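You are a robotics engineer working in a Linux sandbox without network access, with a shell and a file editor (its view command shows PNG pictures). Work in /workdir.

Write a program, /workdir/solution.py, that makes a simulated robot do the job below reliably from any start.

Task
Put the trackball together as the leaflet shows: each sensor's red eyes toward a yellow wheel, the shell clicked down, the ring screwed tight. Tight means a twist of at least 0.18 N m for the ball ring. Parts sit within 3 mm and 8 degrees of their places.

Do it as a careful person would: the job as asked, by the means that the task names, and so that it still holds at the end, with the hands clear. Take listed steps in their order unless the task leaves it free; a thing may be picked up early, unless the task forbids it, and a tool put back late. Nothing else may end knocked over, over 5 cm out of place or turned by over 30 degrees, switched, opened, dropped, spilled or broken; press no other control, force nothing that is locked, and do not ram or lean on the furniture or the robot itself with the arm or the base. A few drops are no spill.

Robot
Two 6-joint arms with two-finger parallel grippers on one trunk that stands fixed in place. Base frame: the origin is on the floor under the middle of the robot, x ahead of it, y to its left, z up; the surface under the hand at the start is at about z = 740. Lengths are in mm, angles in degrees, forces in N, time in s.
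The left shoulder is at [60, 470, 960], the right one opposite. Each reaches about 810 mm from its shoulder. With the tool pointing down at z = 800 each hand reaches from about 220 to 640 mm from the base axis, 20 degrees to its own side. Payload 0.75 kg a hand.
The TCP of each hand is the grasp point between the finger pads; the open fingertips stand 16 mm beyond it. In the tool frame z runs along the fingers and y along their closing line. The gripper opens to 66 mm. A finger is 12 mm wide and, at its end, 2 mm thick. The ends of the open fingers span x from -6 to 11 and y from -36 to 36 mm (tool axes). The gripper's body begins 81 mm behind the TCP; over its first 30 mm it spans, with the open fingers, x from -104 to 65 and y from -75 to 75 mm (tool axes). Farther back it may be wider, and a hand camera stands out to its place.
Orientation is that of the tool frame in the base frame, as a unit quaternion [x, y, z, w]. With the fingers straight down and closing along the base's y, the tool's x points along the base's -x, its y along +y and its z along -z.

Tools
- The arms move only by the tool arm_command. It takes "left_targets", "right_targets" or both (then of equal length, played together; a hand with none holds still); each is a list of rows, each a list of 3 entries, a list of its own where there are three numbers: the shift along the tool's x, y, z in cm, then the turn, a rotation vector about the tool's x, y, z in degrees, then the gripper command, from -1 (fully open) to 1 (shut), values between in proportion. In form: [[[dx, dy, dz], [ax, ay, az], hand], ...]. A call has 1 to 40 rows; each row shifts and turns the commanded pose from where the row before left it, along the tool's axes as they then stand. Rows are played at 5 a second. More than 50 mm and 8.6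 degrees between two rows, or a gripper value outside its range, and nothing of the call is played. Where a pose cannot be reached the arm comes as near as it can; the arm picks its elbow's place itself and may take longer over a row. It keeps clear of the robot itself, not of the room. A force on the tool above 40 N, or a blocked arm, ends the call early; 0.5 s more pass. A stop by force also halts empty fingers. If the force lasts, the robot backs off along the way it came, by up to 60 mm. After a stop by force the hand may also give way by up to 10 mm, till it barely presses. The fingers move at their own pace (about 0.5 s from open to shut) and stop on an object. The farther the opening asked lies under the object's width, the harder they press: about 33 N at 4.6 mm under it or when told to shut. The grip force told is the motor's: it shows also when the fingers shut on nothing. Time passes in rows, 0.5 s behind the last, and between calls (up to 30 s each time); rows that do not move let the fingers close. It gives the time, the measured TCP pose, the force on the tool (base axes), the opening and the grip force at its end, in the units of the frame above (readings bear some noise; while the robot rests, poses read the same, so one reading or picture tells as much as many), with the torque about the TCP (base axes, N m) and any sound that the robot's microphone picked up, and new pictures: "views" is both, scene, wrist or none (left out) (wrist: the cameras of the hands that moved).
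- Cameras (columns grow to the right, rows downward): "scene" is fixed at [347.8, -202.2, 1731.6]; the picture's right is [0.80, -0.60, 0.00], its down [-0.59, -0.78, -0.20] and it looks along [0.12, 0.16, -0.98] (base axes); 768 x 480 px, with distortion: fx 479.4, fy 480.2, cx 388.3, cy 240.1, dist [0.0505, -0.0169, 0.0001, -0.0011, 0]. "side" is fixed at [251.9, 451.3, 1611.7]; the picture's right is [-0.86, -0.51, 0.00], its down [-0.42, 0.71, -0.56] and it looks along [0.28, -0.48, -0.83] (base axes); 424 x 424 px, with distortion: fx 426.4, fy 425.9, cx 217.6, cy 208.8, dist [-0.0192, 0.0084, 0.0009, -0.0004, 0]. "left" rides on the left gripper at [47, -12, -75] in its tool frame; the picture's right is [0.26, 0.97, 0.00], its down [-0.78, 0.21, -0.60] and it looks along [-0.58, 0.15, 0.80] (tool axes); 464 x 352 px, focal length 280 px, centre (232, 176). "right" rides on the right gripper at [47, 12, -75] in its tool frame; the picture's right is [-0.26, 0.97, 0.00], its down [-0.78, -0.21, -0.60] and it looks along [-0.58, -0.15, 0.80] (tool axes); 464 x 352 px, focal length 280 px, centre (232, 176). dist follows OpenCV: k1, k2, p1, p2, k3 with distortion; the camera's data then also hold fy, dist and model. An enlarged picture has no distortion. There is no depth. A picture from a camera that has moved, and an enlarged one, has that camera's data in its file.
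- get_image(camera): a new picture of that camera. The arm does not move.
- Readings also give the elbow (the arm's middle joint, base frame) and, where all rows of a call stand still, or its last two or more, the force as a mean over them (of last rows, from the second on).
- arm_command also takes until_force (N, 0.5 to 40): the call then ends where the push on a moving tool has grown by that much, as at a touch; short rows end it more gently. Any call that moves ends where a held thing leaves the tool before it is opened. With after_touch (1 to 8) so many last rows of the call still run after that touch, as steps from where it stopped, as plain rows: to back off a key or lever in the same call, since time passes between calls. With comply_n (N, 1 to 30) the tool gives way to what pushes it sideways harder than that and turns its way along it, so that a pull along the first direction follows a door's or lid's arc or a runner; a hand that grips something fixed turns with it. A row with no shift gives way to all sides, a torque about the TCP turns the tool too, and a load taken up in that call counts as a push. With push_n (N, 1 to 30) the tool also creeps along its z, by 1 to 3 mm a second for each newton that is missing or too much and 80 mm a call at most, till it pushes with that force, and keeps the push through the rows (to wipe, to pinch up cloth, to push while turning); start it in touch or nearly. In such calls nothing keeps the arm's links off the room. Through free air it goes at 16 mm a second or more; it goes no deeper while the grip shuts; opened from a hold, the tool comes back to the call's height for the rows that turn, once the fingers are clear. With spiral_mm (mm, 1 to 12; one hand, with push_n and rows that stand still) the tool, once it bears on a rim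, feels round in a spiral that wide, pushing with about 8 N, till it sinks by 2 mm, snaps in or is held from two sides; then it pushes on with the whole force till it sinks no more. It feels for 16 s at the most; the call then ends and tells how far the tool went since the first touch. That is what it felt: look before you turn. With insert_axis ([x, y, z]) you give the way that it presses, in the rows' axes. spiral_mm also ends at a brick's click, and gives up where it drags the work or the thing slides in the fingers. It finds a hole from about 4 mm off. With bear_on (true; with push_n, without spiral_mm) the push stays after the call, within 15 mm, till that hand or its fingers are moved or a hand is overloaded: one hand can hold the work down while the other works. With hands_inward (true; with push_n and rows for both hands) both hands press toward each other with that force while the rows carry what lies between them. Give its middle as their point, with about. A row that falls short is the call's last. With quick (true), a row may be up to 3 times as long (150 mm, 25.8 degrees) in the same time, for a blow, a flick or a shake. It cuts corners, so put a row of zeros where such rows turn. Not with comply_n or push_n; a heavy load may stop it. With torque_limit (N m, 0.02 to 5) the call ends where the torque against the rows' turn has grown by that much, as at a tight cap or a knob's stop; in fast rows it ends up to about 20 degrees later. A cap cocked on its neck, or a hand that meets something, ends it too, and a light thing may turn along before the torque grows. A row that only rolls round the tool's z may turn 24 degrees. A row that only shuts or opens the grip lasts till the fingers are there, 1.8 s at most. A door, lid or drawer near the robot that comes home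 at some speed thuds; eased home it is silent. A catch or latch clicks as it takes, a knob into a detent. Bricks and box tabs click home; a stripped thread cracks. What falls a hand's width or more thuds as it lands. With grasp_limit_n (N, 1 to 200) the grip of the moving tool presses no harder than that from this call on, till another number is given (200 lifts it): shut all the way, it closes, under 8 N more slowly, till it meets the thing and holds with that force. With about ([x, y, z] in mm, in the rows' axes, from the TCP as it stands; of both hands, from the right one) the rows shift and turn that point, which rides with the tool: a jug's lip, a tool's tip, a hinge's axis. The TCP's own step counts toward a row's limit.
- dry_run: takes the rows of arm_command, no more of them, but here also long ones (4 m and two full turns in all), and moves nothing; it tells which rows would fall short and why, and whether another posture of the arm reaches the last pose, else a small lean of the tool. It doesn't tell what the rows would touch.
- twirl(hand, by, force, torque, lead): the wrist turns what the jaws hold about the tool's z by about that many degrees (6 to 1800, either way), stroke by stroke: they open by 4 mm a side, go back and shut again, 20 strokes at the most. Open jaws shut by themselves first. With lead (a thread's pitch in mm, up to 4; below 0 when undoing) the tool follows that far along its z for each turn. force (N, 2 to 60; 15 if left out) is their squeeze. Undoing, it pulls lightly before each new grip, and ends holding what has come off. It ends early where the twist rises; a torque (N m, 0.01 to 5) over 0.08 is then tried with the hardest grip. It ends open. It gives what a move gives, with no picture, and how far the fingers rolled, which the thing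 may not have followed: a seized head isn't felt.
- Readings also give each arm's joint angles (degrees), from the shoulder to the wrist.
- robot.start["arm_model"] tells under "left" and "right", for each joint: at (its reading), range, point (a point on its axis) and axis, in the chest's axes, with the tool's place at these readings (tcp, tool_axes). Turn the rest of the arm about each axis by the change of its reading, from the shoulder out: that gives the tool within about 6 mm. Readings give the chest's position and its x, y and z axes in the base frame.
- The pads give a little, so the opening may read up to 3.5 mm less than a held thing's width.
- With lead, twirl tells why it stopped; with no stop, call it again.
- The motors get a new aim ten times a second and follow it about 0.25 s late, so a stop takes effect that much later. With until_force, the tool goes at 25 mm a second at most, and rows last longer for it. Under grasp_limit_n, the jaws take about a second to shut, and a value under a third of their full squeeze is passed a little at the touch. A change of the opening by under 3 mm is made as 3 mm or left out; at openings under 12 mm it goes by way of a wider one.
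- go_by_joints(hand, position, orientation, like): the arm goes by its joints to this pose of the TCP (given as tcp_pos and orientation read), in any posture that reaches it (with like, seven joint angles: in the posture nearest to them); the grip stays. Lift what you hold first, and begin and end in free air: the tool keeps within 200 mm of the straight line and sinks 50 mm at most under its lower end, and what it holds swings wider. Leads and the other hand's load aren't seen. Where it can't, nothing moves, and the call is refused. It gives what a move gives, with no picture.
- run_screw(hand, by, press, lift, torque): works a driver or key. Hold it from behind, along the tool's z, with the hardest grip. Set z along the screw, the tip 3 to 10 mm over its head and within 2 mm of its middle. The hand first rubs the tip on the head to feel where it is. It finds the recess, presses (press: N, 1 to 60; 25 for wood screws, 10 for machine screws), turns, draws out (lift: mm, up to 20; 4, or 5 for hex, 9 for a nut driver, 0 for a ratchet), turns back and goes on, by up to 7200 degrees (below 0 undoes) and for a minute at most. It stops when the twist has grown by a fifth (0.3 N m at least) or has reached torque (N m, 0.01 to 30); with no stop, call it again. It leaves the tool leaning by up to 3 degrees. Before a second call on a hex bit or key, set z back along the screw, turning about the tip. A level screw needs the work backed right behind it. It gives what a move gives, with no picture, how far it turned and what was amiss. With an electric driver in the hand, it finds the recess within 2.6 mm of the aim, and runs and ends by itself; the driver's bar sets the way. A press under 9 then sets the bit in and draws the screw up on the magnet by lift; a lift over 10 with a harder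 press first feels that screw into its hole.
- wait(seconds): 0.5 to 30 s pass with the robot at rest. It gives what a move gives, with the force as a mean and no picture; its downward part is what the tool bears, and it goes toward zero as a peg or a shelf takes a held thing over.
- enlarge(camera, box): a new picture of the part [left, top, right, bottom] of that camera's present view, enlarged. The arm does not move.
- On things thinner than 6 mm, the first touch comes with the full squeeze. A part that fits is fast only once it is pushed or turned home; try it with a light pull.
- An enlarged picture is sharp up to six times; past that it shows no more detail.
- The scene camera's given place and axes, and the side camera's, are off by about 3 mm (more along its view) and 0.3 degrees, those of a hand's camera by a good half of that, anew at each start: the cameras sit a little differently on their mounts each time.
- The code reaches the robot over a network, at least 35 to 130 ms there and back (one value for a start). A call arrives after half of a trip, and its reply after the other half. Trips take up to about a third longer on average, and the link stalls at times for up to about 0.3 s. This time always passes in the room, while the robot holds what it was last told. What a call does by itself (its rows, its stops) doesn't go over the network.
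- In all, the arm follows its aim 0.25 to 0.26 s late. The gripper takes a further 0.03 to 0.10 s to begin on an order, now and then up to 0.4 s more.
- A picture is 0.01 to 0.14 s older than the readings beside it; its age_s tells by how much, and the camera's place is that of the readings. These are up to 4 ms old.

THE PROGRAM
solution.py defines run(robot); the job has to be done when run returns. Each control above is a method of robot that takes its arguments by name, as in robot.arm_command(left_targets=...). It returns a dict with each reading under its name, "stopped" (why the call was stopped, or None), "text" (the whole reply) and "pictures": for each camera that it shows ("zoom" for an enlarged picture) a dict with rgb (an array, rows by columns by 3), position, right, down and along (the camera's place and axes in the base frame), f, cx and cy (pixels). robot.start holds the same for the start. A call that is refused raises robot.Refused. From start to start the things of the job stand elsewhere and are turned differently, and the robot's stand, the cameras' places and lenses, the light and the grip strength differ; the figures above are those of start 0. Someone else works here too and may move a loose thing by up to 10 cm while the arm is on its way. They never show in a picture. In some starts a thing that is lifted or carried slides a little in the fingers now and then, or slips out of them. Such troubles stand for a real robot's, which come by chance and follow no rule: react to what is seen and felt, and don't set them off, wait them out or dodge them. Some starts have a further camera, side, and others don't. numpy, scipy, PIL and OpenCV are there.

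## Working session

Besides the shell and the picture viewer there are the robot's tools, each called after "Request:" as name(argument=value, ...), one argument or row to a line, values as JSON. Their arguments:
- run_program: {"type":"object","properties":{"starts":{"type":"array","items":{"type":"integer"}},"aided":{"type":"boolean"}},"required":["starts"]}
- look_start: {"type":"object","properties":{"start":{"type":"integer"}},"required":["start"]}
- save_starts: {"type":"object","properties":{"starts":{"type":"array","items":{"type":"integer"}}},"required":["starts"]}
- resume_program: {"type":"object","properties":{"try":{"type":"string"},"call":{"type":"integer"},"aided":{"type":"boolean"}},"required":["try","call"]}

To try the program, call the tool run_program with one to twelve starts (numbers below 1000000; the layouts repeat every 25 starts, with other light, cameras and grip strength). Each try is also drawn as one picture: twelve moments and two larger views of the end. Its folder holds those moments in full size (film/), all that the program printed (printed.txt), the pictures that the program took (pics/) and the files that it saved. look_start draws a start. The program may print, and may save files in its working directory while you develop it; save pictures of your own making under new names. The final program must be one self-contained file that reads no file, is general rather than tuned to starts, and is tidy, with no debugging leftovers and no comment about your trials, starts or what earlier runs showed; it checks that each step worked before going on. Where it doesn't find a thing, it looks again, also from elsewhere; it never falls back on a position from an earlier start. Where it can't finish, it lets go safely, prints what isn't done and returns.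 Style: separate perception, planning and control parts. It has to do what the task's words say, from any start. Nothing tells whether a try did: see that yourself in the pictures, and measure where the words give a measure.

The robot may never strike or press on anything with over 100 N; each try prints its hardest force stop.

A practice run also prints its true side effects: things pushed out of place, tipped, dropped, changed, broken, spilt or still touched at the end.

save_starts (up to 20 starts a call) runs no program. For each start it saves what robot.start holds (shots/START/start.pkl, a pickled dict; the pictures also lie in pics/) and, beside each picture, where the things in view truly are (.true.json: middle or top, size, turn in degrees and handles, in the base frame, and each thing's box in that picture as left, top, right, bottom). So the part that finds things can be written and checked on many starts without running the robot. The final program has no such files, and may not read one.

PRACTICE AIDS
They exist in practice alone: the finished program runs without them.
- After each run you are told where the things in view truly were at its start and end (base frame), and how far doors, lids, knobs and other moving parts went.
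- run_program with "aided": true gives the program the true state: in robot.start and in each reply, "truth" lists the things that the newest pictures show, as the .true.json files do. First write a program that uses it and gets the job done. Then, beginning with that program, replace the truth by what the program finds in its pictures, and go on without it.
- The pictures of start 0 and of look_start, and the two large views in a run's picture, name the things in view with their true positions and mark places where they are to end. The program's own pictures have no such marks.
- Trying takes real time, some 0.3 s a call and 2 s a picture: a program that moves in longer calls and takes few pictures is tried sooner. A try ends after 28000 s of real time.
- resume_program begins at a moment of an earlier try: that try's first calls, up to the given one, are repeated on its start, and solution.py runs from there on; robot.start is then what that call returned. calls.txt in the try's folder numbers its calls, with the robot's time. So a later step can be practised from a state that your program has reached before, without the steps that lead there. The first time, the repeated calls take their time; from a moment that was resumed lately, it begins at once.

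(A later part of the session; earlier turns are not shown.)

```bash
cd /workdir && ls && wc -l src/*
```

```text
__pycache__
an1.py
an2.py
an3.py
an4.py
an5.py
an6.py
baseP.pkl
big.py
build.py
cache_sv.py
ckpt_a.pkl
ckpt_b.pkl
ckpt_c.pkl
ckpt_d.pkl
ckpt_e.pkl
dev.py
devlib.py
exp10.py
exp11.py
exp2.py
exp3.py
exp4.py
exp5.py
exp6.py
exp7.py
exp8.py
exp9.py
exp_ctl.py
fb3.py
fb4.py
fitbase.py
fitbase2.py
fitfinger.py
fitfinger0.py
fitparts.py
fitparts2.py
found.pkl
fr.py
fr2.py
fr3.py
fs.py
kin0.py
lab.py
mont.py
ortho.py
pics
rb.py
runs
shots
showlog.py
solution.py
src
src_ctx4
src_ctx5
st.py
st2.py
start0
sv.py
td.py
tl.py
tp.py
tp2.py
truths.py
v
vs.py
    9 src/00_head.py
    6 src/05_const.py
  163 src/10_geometry.py
   12 src/12_dev.py
  140 src/20_shapes.py
  232 src/30_edges.py
   78 src/34_survey.py
  113 src/35_detect.py
   77 src/36_handcam.py
   69 src/38_bench.py
   86 src/40_chain.py
   32 src/45_room.py
  160 src/50_grips.py
   73 src/52_lanes.py
  275 src/60_arm.py
  407 src/70_job.py
 1932 total
```

```bash
cd /workdir && cat src/00_head.py src/05_const.py src/10_geometry.py src/12_dev.py src/20_shapes.py src/30_edges.py
```

```text
"""Assemble the trackball: rollers, sensors, shell, ball and ring, in the leaflet's order."""
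import collections
import itertools

import cv2
import numpy as np
from scipy import ndimage
from scipy.spatial import ConvexHull
from scipy.spatial.transform import Rotation
DARK_LEVEL = 12.0
EDGE_LEVEL = 0.02
STRICT, WIDE, KEEP, FAINT = 0.03, 4.0, 4, 0.15
SCATTER = np.r_[np.zeros((1, 6)), np.random.default_rng(0).normal(size=(127, 6))]
WIDTHS = (5, 4, 3, 2.5, 2, 1.5, 1.5)
REACHES = (18, 11, 6, 3)
# ----------------------------------------------------------------------------- geometry

X, Y, Z = np.eye(3)
DOWN = np.diag([-1.0, 1.0, -1.0])


def unit(v):
    v = np.asarray(v, float)
    return v / np.maximum(np.linalg.norm(v, axis=-1, keepdims=True), 1e-12)


def turn(vector):
    """Rotation matrix of a rotation vector in degrees."""
    return cv2.Rodrigues(np.radians(np.asarray(vector, float)))[0]


def turn_of(rotation):
    """Rotation vector, in degrees, of a rotation matrix."""
    return Rotation.from_matrix(rotation).as_rotvec(degrees=True)


def turn_between(a, b):
    """The shortest rotation that takes direction a to direction b."""
    axis = np.cross(unit(a), unit(b))
    return turn(unit(axis) * np.degrees(np.arctan2(np.linalg.norm(axis), unit(a) @ unit(b))))


def pose(position=(0, 0, 0), rotation=None):
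    frame = np.eye(4)
    frame[:3, 3] = position
    if rotation is not None:
        frame[:3, :3] = rotation
    return frame


def flat(x, y, z, yaw):
    return pose((x, y, z), turn(Z * yaw))


def inv(frame):
    return pose(-frame[:3, :3].T @ frame[:3, 3], frame[:3, :3].T)


def apply(frame, points):
    return np.asarray(points, float) @ frame[:3, :3].T + frame[:3, 3]


def shifted(frame, shift):
    return pose(frame[:3, 3] + shift, frame[:3, :3])


def blend(a, b, share):
    rotation = a[:3, :3] @ turn(turn_of(a[:3, :3].T @ b[:3, :3]) * share)
    return pose(a[:3, 3] + (b[:3, 3] - a[:3, 3]) * share, rotation)


def gap(a, b):
    """Distance and angle between two poses."""
    return np.linalg.norm(a[:3, 3] - b[:3, 3]), np.linalg.norm(turn_of(a[:3, :3].T @ b[:3, :3]))


def heading(vector):
    return np.degrees(np.arctan2(vector[1], vector[0]))


def angle(a, b):
    return np.degrees(np.arccos(np.clip(unit(a) @ unit(b), -1, 1)))


def wrap(degrees):
    return (degrees + 180) % 360 - 180


def spots(xs, ys):
    return np.array(list(itertools.product(xs, ys)), float)


def grid(xs, ys, z, spacing):
    xs, ys = (np.linspace(a, b, int(abs(b - a) / spacing) + 2) for a, b in (xs, ys))
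    return np.insert(spots(xs, ys), 2, z, axis=1)


class Solid:
    """A convex body of one colour; trace tells which of its edges can be relied on to show: "all", "outline" or None."""

    def __init__(self, corners, colour, trace="all"):
        self.corners = np.asarray(corners, float)
        self.colour = np.asarray(colour, float)
        self.trace = trace
        hull = ConvexHull(self.corners)
        self.planes = hull.equations[np.unique(np.round(hull.equations, 4) + 0.0, axis=0, return_index=True)[1]]
        ends, sides = [], []
        for i, (triangle, others) in enumerate(zip(hull.simplices, hull.neighbors)):
            for k, j in enumerate(others):
                if j > i and hull.equations[i, :3] @ hull.equations[j, :3] < 0.99999:
                    ends.append(self.corners[np.delete(triangle, k)])
                    sides.append(hull.equations[[i, j], :3])
        self.ends, self.sides = np.array(ends), np.array(sides)

    def moved(self, frame):
        return Solid(apply(frame, self.corners), self.colour, self.trace)


def block(xs, ys, zs, colour, trace="all"):
    return Solid(list(itertools.product(xs, ys, zs)), colour, trace)


def prism(axis, span, outline, colour, trace="all"):
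    """An outline, given in the other two coordinates, drawn out along an axis."""
    return Solid([np.insert(np.array(p, float), axis, s) for p in outline for s in span], colour, trace)


def circle(radius, count=32, start=0.0):
    a = np.radians(start) + np.arange(count) * 2 * np.pi / count
    return radius * np.stack([np.cos(a), np.sin(a)], 1)


def tube(inner, outer, zs, colour, count=32, trace="all"):
    a, b = circle(inner, count), circle(outer, count)
    return [prism(2, zs, [a[k - 1], a[k], b[k - 1], b[k]], colour, trace) for k in range(count)]


class Shape:
    """A rigid thing made of solids, with points sampled along its edges."""

    def __init__(self, solids, spacing=1.0):
        self.solids = solids
        self.colours = np.array([s.colour for s in solids])
        self.corners = np.concatenate([s.corners for s in solids])
        self.middles = np.array([(s.corners.max(0) + s.corners.min(0)) / 2 for s in solids])
        self.radii = np.array([np.linalg.norm(s.corners - m, axis=1).max() for s, m in zip(solids, self.middles)])
        points, tangents, sides, smooth = [], [], [], []
        for solid in solids:
            for (a, b), side in zip(solid.ends, solid.sides) if solid.trace else ():
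                count = max(1, int(np.linalg.norm(b - a) / spacing))
                points.append(a + np.outer((np.arange(count) + 0.5) / count, b - a))
                tangents.append(np.tile(unit(b - a), (count, 1)))
                sides.append(np.tile(side, (count, 1, 1)))
                smooth.append(np.full(count, solid.trace == "outline" or side[0] @ side[1] > 0.9))
        if points:
            self.points, self.tangents, self.sides, self.smooth = map(np.concatenate, (points, tangents, sides, smooth))

    def cast(self, eye, rays):
        """Distance, solid (or -1) and face normal that each unit ray from the eye meets first."""
        depth, which, normal = np.full(len(rays), np.inf), np.full(len(rays), -1), np.zeros((len(rays), 3))
        offsets = self.middles - eye
        miss = (offsets ** 2).sum(1) - (rays @ offsets.T) ** 2
        for k, solid in enumerate(self.solids):
            near = np.flatnonzero(miss[:, k] <= self.radii[k] ** 2)
            if not len(near):
                continue
            slope = rays[near] @ solid.planes[:, :3].T
            slope[np.abs(slope) < 1e-9] = 1e-9
            along = -(solid.planes[:, :3] @ eye + solid.planes[:, 3]) / slope
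            entries = np.where(slope < 0, along, -np.inf)
            face, enter = entries.argmax(1), entries.max(1)
            hit = (enter > 0) & (enter < np.where(slope > 0, along, np.inf).min(1)) & (enter < depth[near])
            depth[near[hit]], which[near[hit]], normal[near[hit]] = enter[hit], k, solid.planes[face[hit], :3]
        return depth, which, normal

    def clearance(self, points):
        """A lower bound of each point's distance from the shape; negative inside."""
        return np.min([(points @ s.planes[:, :3].T + s.planes[:, 3]).max(1) for s in self.solids], 0)
import pickle  #dev
CLOCK, NOTES = [0.0], [0]  #dev
np.set_printoptions(suppress=True, precision=2, linewidth=200)  #dev
def log(*words): print('%4d' % CLOCK[0], *words)  #dev
def fmt(F): return '[%.1f %.1f %.1f | %.1f %.1f yaw %.1f]' % (*F[:3, 3], *np.degrees(np.arcsin(F[2, :2])), heading(F[:3, 0]))  #dev
def rel(A, B): D = inv(A) @ B; return '(%.2f %.2f %.2f | %.1f %.1f %.1f)' % (*D[:3, 3], *turn_of(D[:3, :3]))  #dev
def name_of(shape): return KINDS[shape][0] if shape in KINDS else 'fingers'  #dev
def note(view, shape, guesses, others, fit, radius, swing, text):  #dev
    NOTES[0] += 1  #dev
    log('  see#%d' % NOTES[0], name_of(shape), 'r%d' % radius, text, 'n%d' % fit.count, rel(guesses[0], fit.frame))  #dev
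    rest = [(name_of(s), f, abs(s.corners[:, 1]).min() * 2 + 0.1) for s, f in others]  #dev
    pickle.dump((view.picture, view.frame, name_of(shape), guesses, rest, fit.frame, radius, swing), open('see_%03d.pkl' % NOTES[0], 'wb'))  #dev
# ----------------------------------------------------------------------------- the shapes of the things

INK, BLACK, RUBBER, GREY, STEEL = (25, 25, 27), (32, 32, 34), (55, 56, 60), (85, 88, 94), (150, 150, 150)
WHITE, CREAM, BUTTON, YELLOW = (222, 220, 210), (225, 215, 185), (130, 130, 132), (220, 165, 40)
GREEN, RED, BLUE, SKY, SLATE = (35, 115, 60), (190, 45, 42), (45, 75, 135), (120, 170, 205), (75, 110, 145)

TABLE = 740.0
TIP = pose((2.3, 0.0, 18.0))
SIDES = (-1, 1)


def finger(side, opening):
    inner = opening / 2
    wedge = [(x, side * (inner + y), z) for x, z in ((4.83, 0.0), (-4.83, -0.6)) for y in (-0.05, 1.85)]
    wedge += [(x, side * (inner + y), -80) for x, y in ((21.0, 7.6), (-34.3, 8.2), (20.6, 37.5), (-34.3, 37.5))]
    knuckle = prism(1, (side * (inner + 7), side * (inner + 28)), circle(11.5, 12) + (13.75, -66.6), INK, None)
    return [Solid(wedge, INK), knuckle]


def fingers(opening):
    return Shape(finger(-1, opening) + finger(1, opening))


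def cradles(spans, end, floor, axis, colour):
    """Two forks and two end walls for an axle along x."""
    seat, top, solids = axis - 3.1, axis + 3.5, []
    for span in spans:
        solids.append(block(span, (-6.35, 6.35), (floor, seat), colour))
        for s in SIDES:
            prong = [(s * 3.26, seat), (s * 6.35, seat), (s * 6.35, top), (s * 4.53, top), (s * 3.26, top - 2)]
            solids.append(prism(0, span, prong, colour))
    for s in SIDES:
        wall = [(s * end, floor), (s * (end + 2.1), floor), (s * (end + 2.1), top), (s * (end + 1.16), top), (s * end, top - 2.1)]
        solids.append(prism(1, (-6.35, 6.35), wall, colour))
    return solids


def encoder_cradles(floor, axis, colour):
    return cradles([(-16.1, -10.95), (20.95, 26.55)], 26.5, floor, axis, colour)


def idler_cradles(floor, axis, colour):
    return cradles([(-18.05, -12.45), (12.45, 18.05)], 18.0, floor, axis, colour)


def slot(inner, outer, zs, bevel, colour):
    """A pocket for a board that stands across x; inner and outer are half sizes."""
    solids = []
    for s, axis in itertools.product(SIDES, (0, 1)):
        a, b, reach = s * inner[axis], s * outer[axis], outer[1 - axis]
        outline = [(a, zs[0]), (b, zs[0]), (b, zs[1]), (a + s * bevel, zs[1]), (a, zs[1] - bevel)]
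        solids.append(prism(1 - axis, (-reach, reach), outline, colour))
    return solids


def placed(solids, frame):
    return [solid.moved(frame) for solid in solids]


# Places in the base's frame: its origin is on the table, the circuit board with the switches lies toward -y.
NECK = 12.5
ENCODER_SEATS = [flat(-13.1, 34.55, 20, 0), flat(21.93, -0.48, 20, 90)]
IDLER_SEAT = flat(-15.6, -2.98, 20, -45)
SENSOR_SEATS = [seat @ pose((-32.62, 0, 0)) for seat in ENCODER_SEATS]
SHELL_SEAT = pose((0, 0, 8))
BALL_SEAT = pose((0, NECK, 31))
RING_SEAT = pose((0, NECK, 38))
RING_TRAVEL = 3.0


def base_solids():
    plate = [(*corner, z) for inset, z in ((2.6, 0), (0, 2.6), (0, 6.75), (1.2, 7.95)) for corner in spots(SIDES, SIDES) * (55 - inset, 67.4 - inset)]
    solids = [Solid(plate, GREY, "outline")]
    for s in SIDES:
        solids.append(prism(1, (-63.1, 63.1), [(s * 49.55, 7.95), (s * 51.85, 7.95), (s * 49.55, 13.75)], GREY))
        solids.append(prism(0, (-50.8, 50.8), [(s * 62.08, 7.95), (s * 64.15, 7.95), (s * 62.08, 13.75)], GREY))
        solids.append(block((s * 18.5, s * 31.45), (-53.35, -47.5), (9.6, 15.85), BLACK))
        solids.append(block((s * 23.4, s * 26.55), (-51.5, -49.35), (15.85, 17.2), RED))
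    solids += [block((-42, 42), (-58.4, -42.45), (7.95, 9.6), GREEN), block((-9, 9), (-53.6, -47.25), (9.6, 12.6), BLACK)]
    for seat in ENCODER_SEATS:
        solids += placed(encoder_cradles(-12.05, 0, WHITE), seat)
    for seat in SENSOR_SEATS:
        solids += placed(slot((0.85, 12.15), (3.82, 15.12), (-12.05, -4.07), 1.11, BLACK), seat)
    return solids + placed(idler_cradles(-12.05, 0, WHITE), IDLER_SEAT)


def shell_solids():
    solids = placed(tube(19.7, 22.8, (24.4, 32.2), CREAM) + tube(21, 31, (25, 27.1), CREAM, 12, None), pose((0, NECK, 0)))
    for s in SIDES:
        solids.append(block((s * 5.35, s * 45), (-60.35, -39), (27.1, 30.05), BUTTON))
        solids += [block((s * 21, s * 55), (-67.5, 67.5), (25, 27.1), CREAM), block((-21, 21), (NECK + s * 21, s * 67.5), (25, 27.1), CREAM)]
        solids += [block((s * 52.5, s * 55), (-67.5, 67.5), (0, 25), CREAM), block((-52.5, 52.5), (s * 65, s * 67.5), (0, 25), CREAM)]
    return solids


def holder_solids(half_width):
    return [block((-half_width, half_width), (-85, 85), (0, 10), SKY), block((-half_width, half_width), (81, 85), (10, 28), SKY)]


SENSOR_STANDS = [pose((50.5, 31.8, 22)), pose((50.5, -42.5, 22))]


def roller_holder_solids():
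    solids = holder_solids(85) + placed(idler_cradles(10, 23, SLATE), pose((-38.6, -54.6, 0)))
    for y in (44.7, -2.4):
        solids += placed(encoder_cradles(10, 23, SLATE), pose((-38.6, y, 0)))
    for stand in SENSOR_STANDS:
        solids += placed(slot((1.7, 13.2), (4.1, 15.6), (-12, -4.9), 0.05, SLATE), stand)
    return solids


def rod(span, radius, bevel, colour):
    rings = [(span[0], radius - bevel), (span[0] + bevel, radius), (span[1] - bevel, radius), (span[1], radius - bevel)]
    return Solid([(x, *point) for x, size in rings for point in circle(size, 32)], colour, "outline")


BASE = Shape(base_solids(), 0.7)
ENCODER = Shape([rod((-26, 26), 3.04, 0.8, STEEL), rod((-9.4, 19), 6, 0.75, RUBBER), prism(0, (-22.52, -19.86), circle(10.02, 40), YELLOW)], 0.4)
IDLER = Shape([rod((-17.5, 17.5), 3, 0.8, STEEL), rod((-11.1, 11.1), 6.07, 0.8, STEEL)], 0.4)
SENSOR = Shape([block((-0.8, 0.8), (-12, 12), (-12, 12), GREEN), block((0.8, 4.3), (-5.95, 5.95), (4.8, 12), BLACK)], 0.4)
SHELL = Shape(shell_solids(), 0.8)
BALL = Shape([Solid([(*p, 19.05 * np.sin(a)) for a in np.radians(np.arange(-84, 85, 12)) for p in circle(19.05 * np.cos(a), 30)], RED)], 1.0)
RING = Shape(tube(17.33, 26, (6, 10), BLUE, 48) + tube(23, 26.6, (0, 8.3), BLUE, 24, None), 0.5)
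ROLLER_HOLDER = Shape(roller_holder_solids(), 1.0)
SHELL_HOLDER = Shape(holder_solids(110) + placed(tube(10.5, 14.5, (10, 16), SKY, 16), pose((72, 35, 0))), 1.5)
LEAFLET = Shape([prism(0, (-210, 210), [(0, 0), (0, 4), (186, 265), (193, 265), (193, 0)], WHITE)], 4.0)
DECK = Shape([block((-200, 170), (-650, 650), (0, 815), INK, None)])


class Thing:
    def __init__(self, shape, frame):
        self.shape, self.frame = shape, frame

    @property
    def body(self):
        return self.shape, self.frame

    @property
    def place(self):
        return self.frame[:3, 3]
# ----------------------------------------------------------------------------- perception: fitting shapes to edges

class View:
    """A picture with its pinhole camera; frame is the camera's pose in the axes that things are fitted in."""

    def __init__(self, picture, frame=None):
        self.picture, self.rgb = picture, picture["rgb"]
        self.f, self.centre = picture["f"], np.array([picture["cx"], picture["cy"]]) - 0.5
        self.size = np.array(self.rgb.shape[1::-1])
        self.frame = camera_pose(picture) if frame is None else frame
        self.log = cv2.GaussianBlur(np.log(self.rgb.astype(np.float32) + DARK_LEVEL), (0, 0), 0.8)

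    def project(self, points):
        local = apply(inv(self.frame), points)
        return self.centre + self.f * local[..., :2] / np.maximum(local[..., 2:], 1.0)

    def rays(self, pixels):
        plane = (np.asarray(pixels, float) - self.centre) / self.f
        return unit(np.concatenate([plane, np.ones_like(plane[..., :1])], -1)) @ self.frame[:3, :3].T

    def at_height(self, pixels, z):
        rays = self.rays(pixels)
        return self.frame[:3, 3] + rays * ((z - self.frame[2, 3]) / rays[..., 2:])

    def inside(self, pixels, margin=0):
        return ((pixels >= margin) & (pixels <= self.size - 1 - margin)).all(-1)

    def scale(self, point):
        """Pixels per millimetre at a point."""
        return self.f / max(apply(inv(self.frame), point)[2], 1.0)


def camera_pose(picture):
    axes = np.array([picture["right"], picture["down"], picture["along"]], float).T
    return pose(picture["position"], Rotation.from_matrix(axes).as_matrix())


def sample(image, pixels):
    pixels = pixels.astype(np.float32)
    return cv2.remap(image, pixels[..., 0], pixels[..., 1], cv2.INTER_LINEAR, borderMode=cv2.BORDER_REPLICATE)


def first_hits(view, pixels, things):
    """Distance, thing, colour (nan: nothing) and normal that is seen at each pixel."""
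    rays = view.rays(pixels)
    depth, owner = np.full(len(rays), np.inf), np.full(len(rays), -1)
    colour, normal = np.full((len(rays), 3), np.nan), np.zeros((len(rays), 3))
    for k, (shape, frame) in enumerate(things):
        d, which, n = shape.cast(apply(inv(frame), view.frame[:3, 3]), rays @ frame[:3, :3])
        nearer = d < depth
        depth[nearer], owner[nearer] = d[nearer], k
        colour[nearer], normal[nearer] = shape.colours[which[nearer]], n[nearer] @ frame[:3, :3].T
    return depth, owner, colour, normal


class Outline:
    """The edge points of a shape that a view should show, and the change of colour across each."""

    def __init__(self, view, shape, frame, others=(), most=900, margin=3.0):
        self.view = view
        to_eye = apply(inv(frame), view.frame[:3, 3]) - shape.points
        facing = np.einsum("nkj,nj->nk", shape.sides, unit(to_eye)) > 0
        keep = np.where(shape.smooth, facing.sum(1) == 1, facing.any(1))
        keep &= view.inside(view.project(apply(frame, shape.points)), 3)
        index = np.flatnonzero(keep)
        index = index[np.linspace(0, len(index) - 1, min(len(index), 3 * most)).astype(int)]
        self.index, self.points, self.tangents = index, shape.points[index], shape.tangents[index]
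        self.step, self.weight = np.zeros((len(index), 3)), np.ones(len(index))
        if not len(index):
            return
        pixels, normals = self.locate(frame)
        distance = np.linalg.norm(to_eye[index], axis=1)
        own = [(shape, frame)]
        eye = apply(inv(frame), view.frame[:3, 3])
        keep = shape.cast(eye, -unit(to_eye[index]))[0] > distance - 0.4
        for side in (-margin, 0, margin) if others else ():
            keep &= first_hits(view, pixels + side * normals, others)[0] > distance - 0.4
        (d0, _, c0, n0), (d1, _, c1, n1) = (first_hits(view, pixels + s * normals, own) for s in (-1.2, 1.2))
        step = np.log(c1 + DARK_LEVEL) - np.log(c0 + DARK_LEVEL)
        same = np.abs(step).max(1) < 0.01
        keep &= ~(same & ((n0 * n1).sum(1) > 0.85)) & (np.isfinite(d0) | np.isfinite(d1))
        step = np.nan_to_num(step)
        known = np.linalg.norm(step, axis=1) > 0.6
        self.step = np.where(known[:, None], unit(step), 0.0)
        self.weight = np.where(same, 0.5, 1.0)
        keep = np.flatnonzero(keep)
        self.select(keep[np.linspace(0, len(keep) - 1, min(len(keep), most)).astype(int)])

    def select(self, keep):
        for name in ("index", "points", "tangents", "step", "weight"):
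            setattr(self, name, getattr(self, name)[keep])

    def locate(self, frame):
        pixels = self.view.project(apply(frame, self.points))
        along = unit(self.view.project(apply(frame, self.points + 0.1 * self.tangents)) - pixels)
        return pixels, along[:, ::-1] * [-1, 1]

    def responses(self, frame, reach):
        """Edge strength along each point's normal, from -reach to reach pixels."""
        pixels, normals = self.locate(frame)
        offsets = np.arange(-reach - 1, reach + 2)
        line = pixels[:, None] + normals[:, None] * offsets[None, :, None]
        along = normals[:, None, ::-1] * [-1, 1]
        profile = sum(sample(self.view.log, line + s * along) for s in (-1.0, 0.0, 1.0)) / 3
        slope = (profile[:, 2:] - profile[:, :-2]) / 2
        signed = np.einsum("nkc,nc->nk", slope, self.step)
        return np.where(self.step.any(1)[:, None], signed, np.linalg.norm(slope, axis=2))

    def crossings(self, frame, reach):
        """How far along each point's normal the strongest few edges cross it, and how much each of them counts."""
        strength = self.responses(frame, reach + 1)
        left, mid, right = strength[:, :-2], strength[:, 1:-1], strength[:, 2:]
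        peaks = np.where((mid > left) & (mid >= right) & (mid > EDGE_LEVEL), mid, 0)
        fine = 0.5 * (left - right) / np.minimum(left - 2 * mid + right, -1e-6)
        best = np.argsort(-peaks, axis=1)[:, :KEEP]
        peaks, fine = np.take_along_axis(peaks, best, 1), np.take_along_axis(fine, best, 1)
        offsets = np.where(peaks > FAINT * peaks[:, :1], best - reach + np.clip(fine, -0.5, 0.5), 1e3)
        return offsets, self.weight[:, None] * np.minimum(peaks / 0.12, 1)

    def jacobian(self, frame):
        """Pixels along the normals per shift (mm) and turn (degrees) about the shape's origin."""
        normals, lever = self.locate(frame)[1], self.points @ frame[:3, :3].T
        local = apply(inv(self.view.frame), lever + frame[:3, 3])
        pull = np.c_[normals, -(normals * local[:, :2]).sum(1) / local[:, 2]] * self.view.f / local[:, 2:]
        pull = pull @ self.view.frame[:3, :3].T
        return np.c_[pull, np.radians(np.cross(lever, pull))]


Fit = collections.namedtuple("Fit", "score count frame")


def best_step(jacobian, offsets, weights, away, slack, reach):
    """The small change of pose that lays most points on their edges, sought from many starts at once.

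    Returns it with the pixels by which each point then misses its nearest edge.
    """
    prior = STRICT * weights[:, 0].sum() / np.square(slack)
    spread = np.linalg.inv(np.diag(2 / np.square(slack)) + jacobian.T @ jacobian / len(jacobian) * (WIDE / reach) ** 2)
    steps = SCATTER[:1 if reach <= 3 else None] @ np.linalg.cholesky(spread).T
    squares, points = np.einsum("ni,nj->nij", jacobian, jacobian).reshape(-1, 36), np.arange(len(jacobian))
    for width in WIDTHS:
        misses = (steps @ jacobian.T)[:, :, None] - offsets
        nearest = np.abs(misses).argmin(2)
        misses, counts = np.take_along_axis(misses, nearest[..., None], 2)[..., 0], weights[points, nearest]
        closeness = np.maximum(1 - (misses / width) ** 2, 0)
        merits = (counts * closeness ** 3).sum(1) - (away + steps) ** 2 @ prior
        pulls, stiffness = counts * closeness ** 2, prior * width ** 2 / 3
        normal = (pulls @ squares).reshape(-1, 6, 6) + np.diag(stiffness)
        steps = steps - np.linalg.solve(normal, ((pulls * misses) @ jacobian + stiffness * (away + steps))[..., None])[..., 0]
        steps = steps[np.argsort(-merits)[:max(1, len(steps) // 2)]]
    return steps[0], np.abs((jacobian @ steps[0])[:, None] - offsets).min(1)


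def fit_shapes(seen, frame, others, reaches, slack, most=450):
    """Pull (view, shape) pairs onto their edges; slack is how far each freedom may be from the given pose.

    Returns the share of the expected edges that were found, their number, and the pose.
    """
    guess = frame
    for reach in reaches:
        outlines = [Outline(view, shape, frame, others, most) for view, shape in seen]
        outlines = [outline for outline in outlines if len(outline.points) > 5]
        if not outlines:
            return Fit(0.0, 0, frame)
        jacobian, offsets, weights = map(np.concatenate, zip(*[(o.jacobian(frame), *o.crossings(frame, reach)) for o in outlines]))
        away = np.r_[frame[:3, 3] - guess[:3, 3], turn_of(frame[:3, :3] @ guess[:3, :3].T)]
        step, misses = best_step(jacobian, offsets, weights + 1e-3, away, slack, reach)
        frame = pose(frame[:3, 3] + step[:3], turn(step[3:]) @ frame[:3, :3])
    return Fit(np.average(misses < 1.0, weights=np.concatenate([o.weight for o in outlines])), int((misses < 1.0).sum()), frame)


def edge_votes(outline, frame, radius, stride):
    """How well the outline meets edges when it is slid over the picture by up to radius pixels."""
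    small = cv2.resize(cv2.GaussianBlur(outline.view.log, (0, 0), 0.6 * stride), None, fx=1 / stride, fy=1 / stride,
                       interpolation=cv2.INTER_AREA)
    reach = int(radius / stride)
    pad = reach + 2
    gy, gx = (np.pad(g, ((pad, pad), (pad, pad), (0, 0))) for g in np.gradient(small, axis=(0, 1)))
    votes = np.zeros((2 * reach + 1, 2 * reach + 1), np.float32)
    pixels, normals = outline.locate(frame)
    seen = outline.view.inside(pixels)
    for pixel, (nx, ny), step, weight in zip(pixels[seen], normals[seen], outline.step[seen], outline.weight[seen]):
        u, v = np.round((pixel + 0.5) / stride - 0.5).astype(int) + 2
        window = np.s_[v:v + 2 * reach + 1, u:u + 2 * reach + 1]
        tint = (step if step.any() else np.full(3, 0.58)).astype(np.float32)
        ax, ay = gx[window] @ tint, gy[window] @ tint
        across = ax * nx + ay * ny
        across = across if step.any() else np.abs(across)
        votes += weight * np.maximum(across - np.abs(ay * nx - ax * ny), 0) / (np.hypot(ax, ay) + 0.06)
    return votes / max(outline.weight.sum(), 1.0), reach


def matches(view, shape, guesses, others, radius, slack, swing=False):
    """Fits of a shape to the likeliest places in a view, up to radius mm from the guessed poses; the best is first.

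    With swing a guess is turned about the camera, as when the camera's direction is in doubt; else it is shifted.
    """
    eye, peaks = view.frame[:3, 3], []
    for guess in guesses:
        outline = Outline(view, shape, guess, others, most=220)
        if len(outline.index) < 8:
            continue
        middle = apply(guess, outline.points.mean(0))
        reach = radius * view.scale(middle)
        stride = int(np.clip(np.ceil(reach / 30), 2, 4))
        votes, half = edge_votes(outline, guess, reach, stride)
        for v, u in np.argwhere((votes == ndimage.maximum_filter(votes, 5)) & (votes > 0.7 * votes.max())):
            ray = view.rays(view.project(middle) + (np.array([u, v]) - half) * stride)
            swivel = pose(eye, turn_between(middle - eye, ray)) @ pose(-eye)
            peaks.append((votes[v, u], stride, swivel @ guess if swing else shifted(guess, apply(swivel, middle) - middle)))
    peaks.sort(key=lambda peak: -peak[0])
    fits = [fit_shapes([(view, shape)], start, others, REACHES, slack)
            for votes, stride, start in peaks[:3 + len(guesses) // 3] if votes > 0.7 * peaks[0][0]]
    return sorted(fits, key=lambda fit: -fit.score) or [Fit(0.0, 0, guesses[0])]


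def tint(colours):
    log = np.log(np.asarray(colours, float) + DARK_LEVEL)
    return log - log.mean(-1, keepdims=True)


def likeness(view, shape, frame, others=()):
    """The least share, over the shape's colours, of its surface in view that has about the right tint."""
    corners = np.clip(view.project(apply(frame, shape.corners)), 0, view.size - 1)
    pixels = spots(*np.linspace(corners.min(0), corners.max(0), 45).T)
    _, owner, colours, _ = first_hits(view, pixels, [(shape, frame), *others])
    if (owner == 0).sum() < 30:
        return 0.0
    colours, seen = colours[owner == 0], tint(sample(view.rgb, pixels[None, owner == 0])[0])
    right = np.linalg.norm(seen - tint(colours), axis=1) < 0.17 + 0.5 * np.linalg.norm(tint(colours), axis=1)
    groups = [(colours == colour).all(1) for colour in np.unique(colours, axis=0)]
    return min(right[group].mean() for group in groups if group.mean() > 0.05)
```

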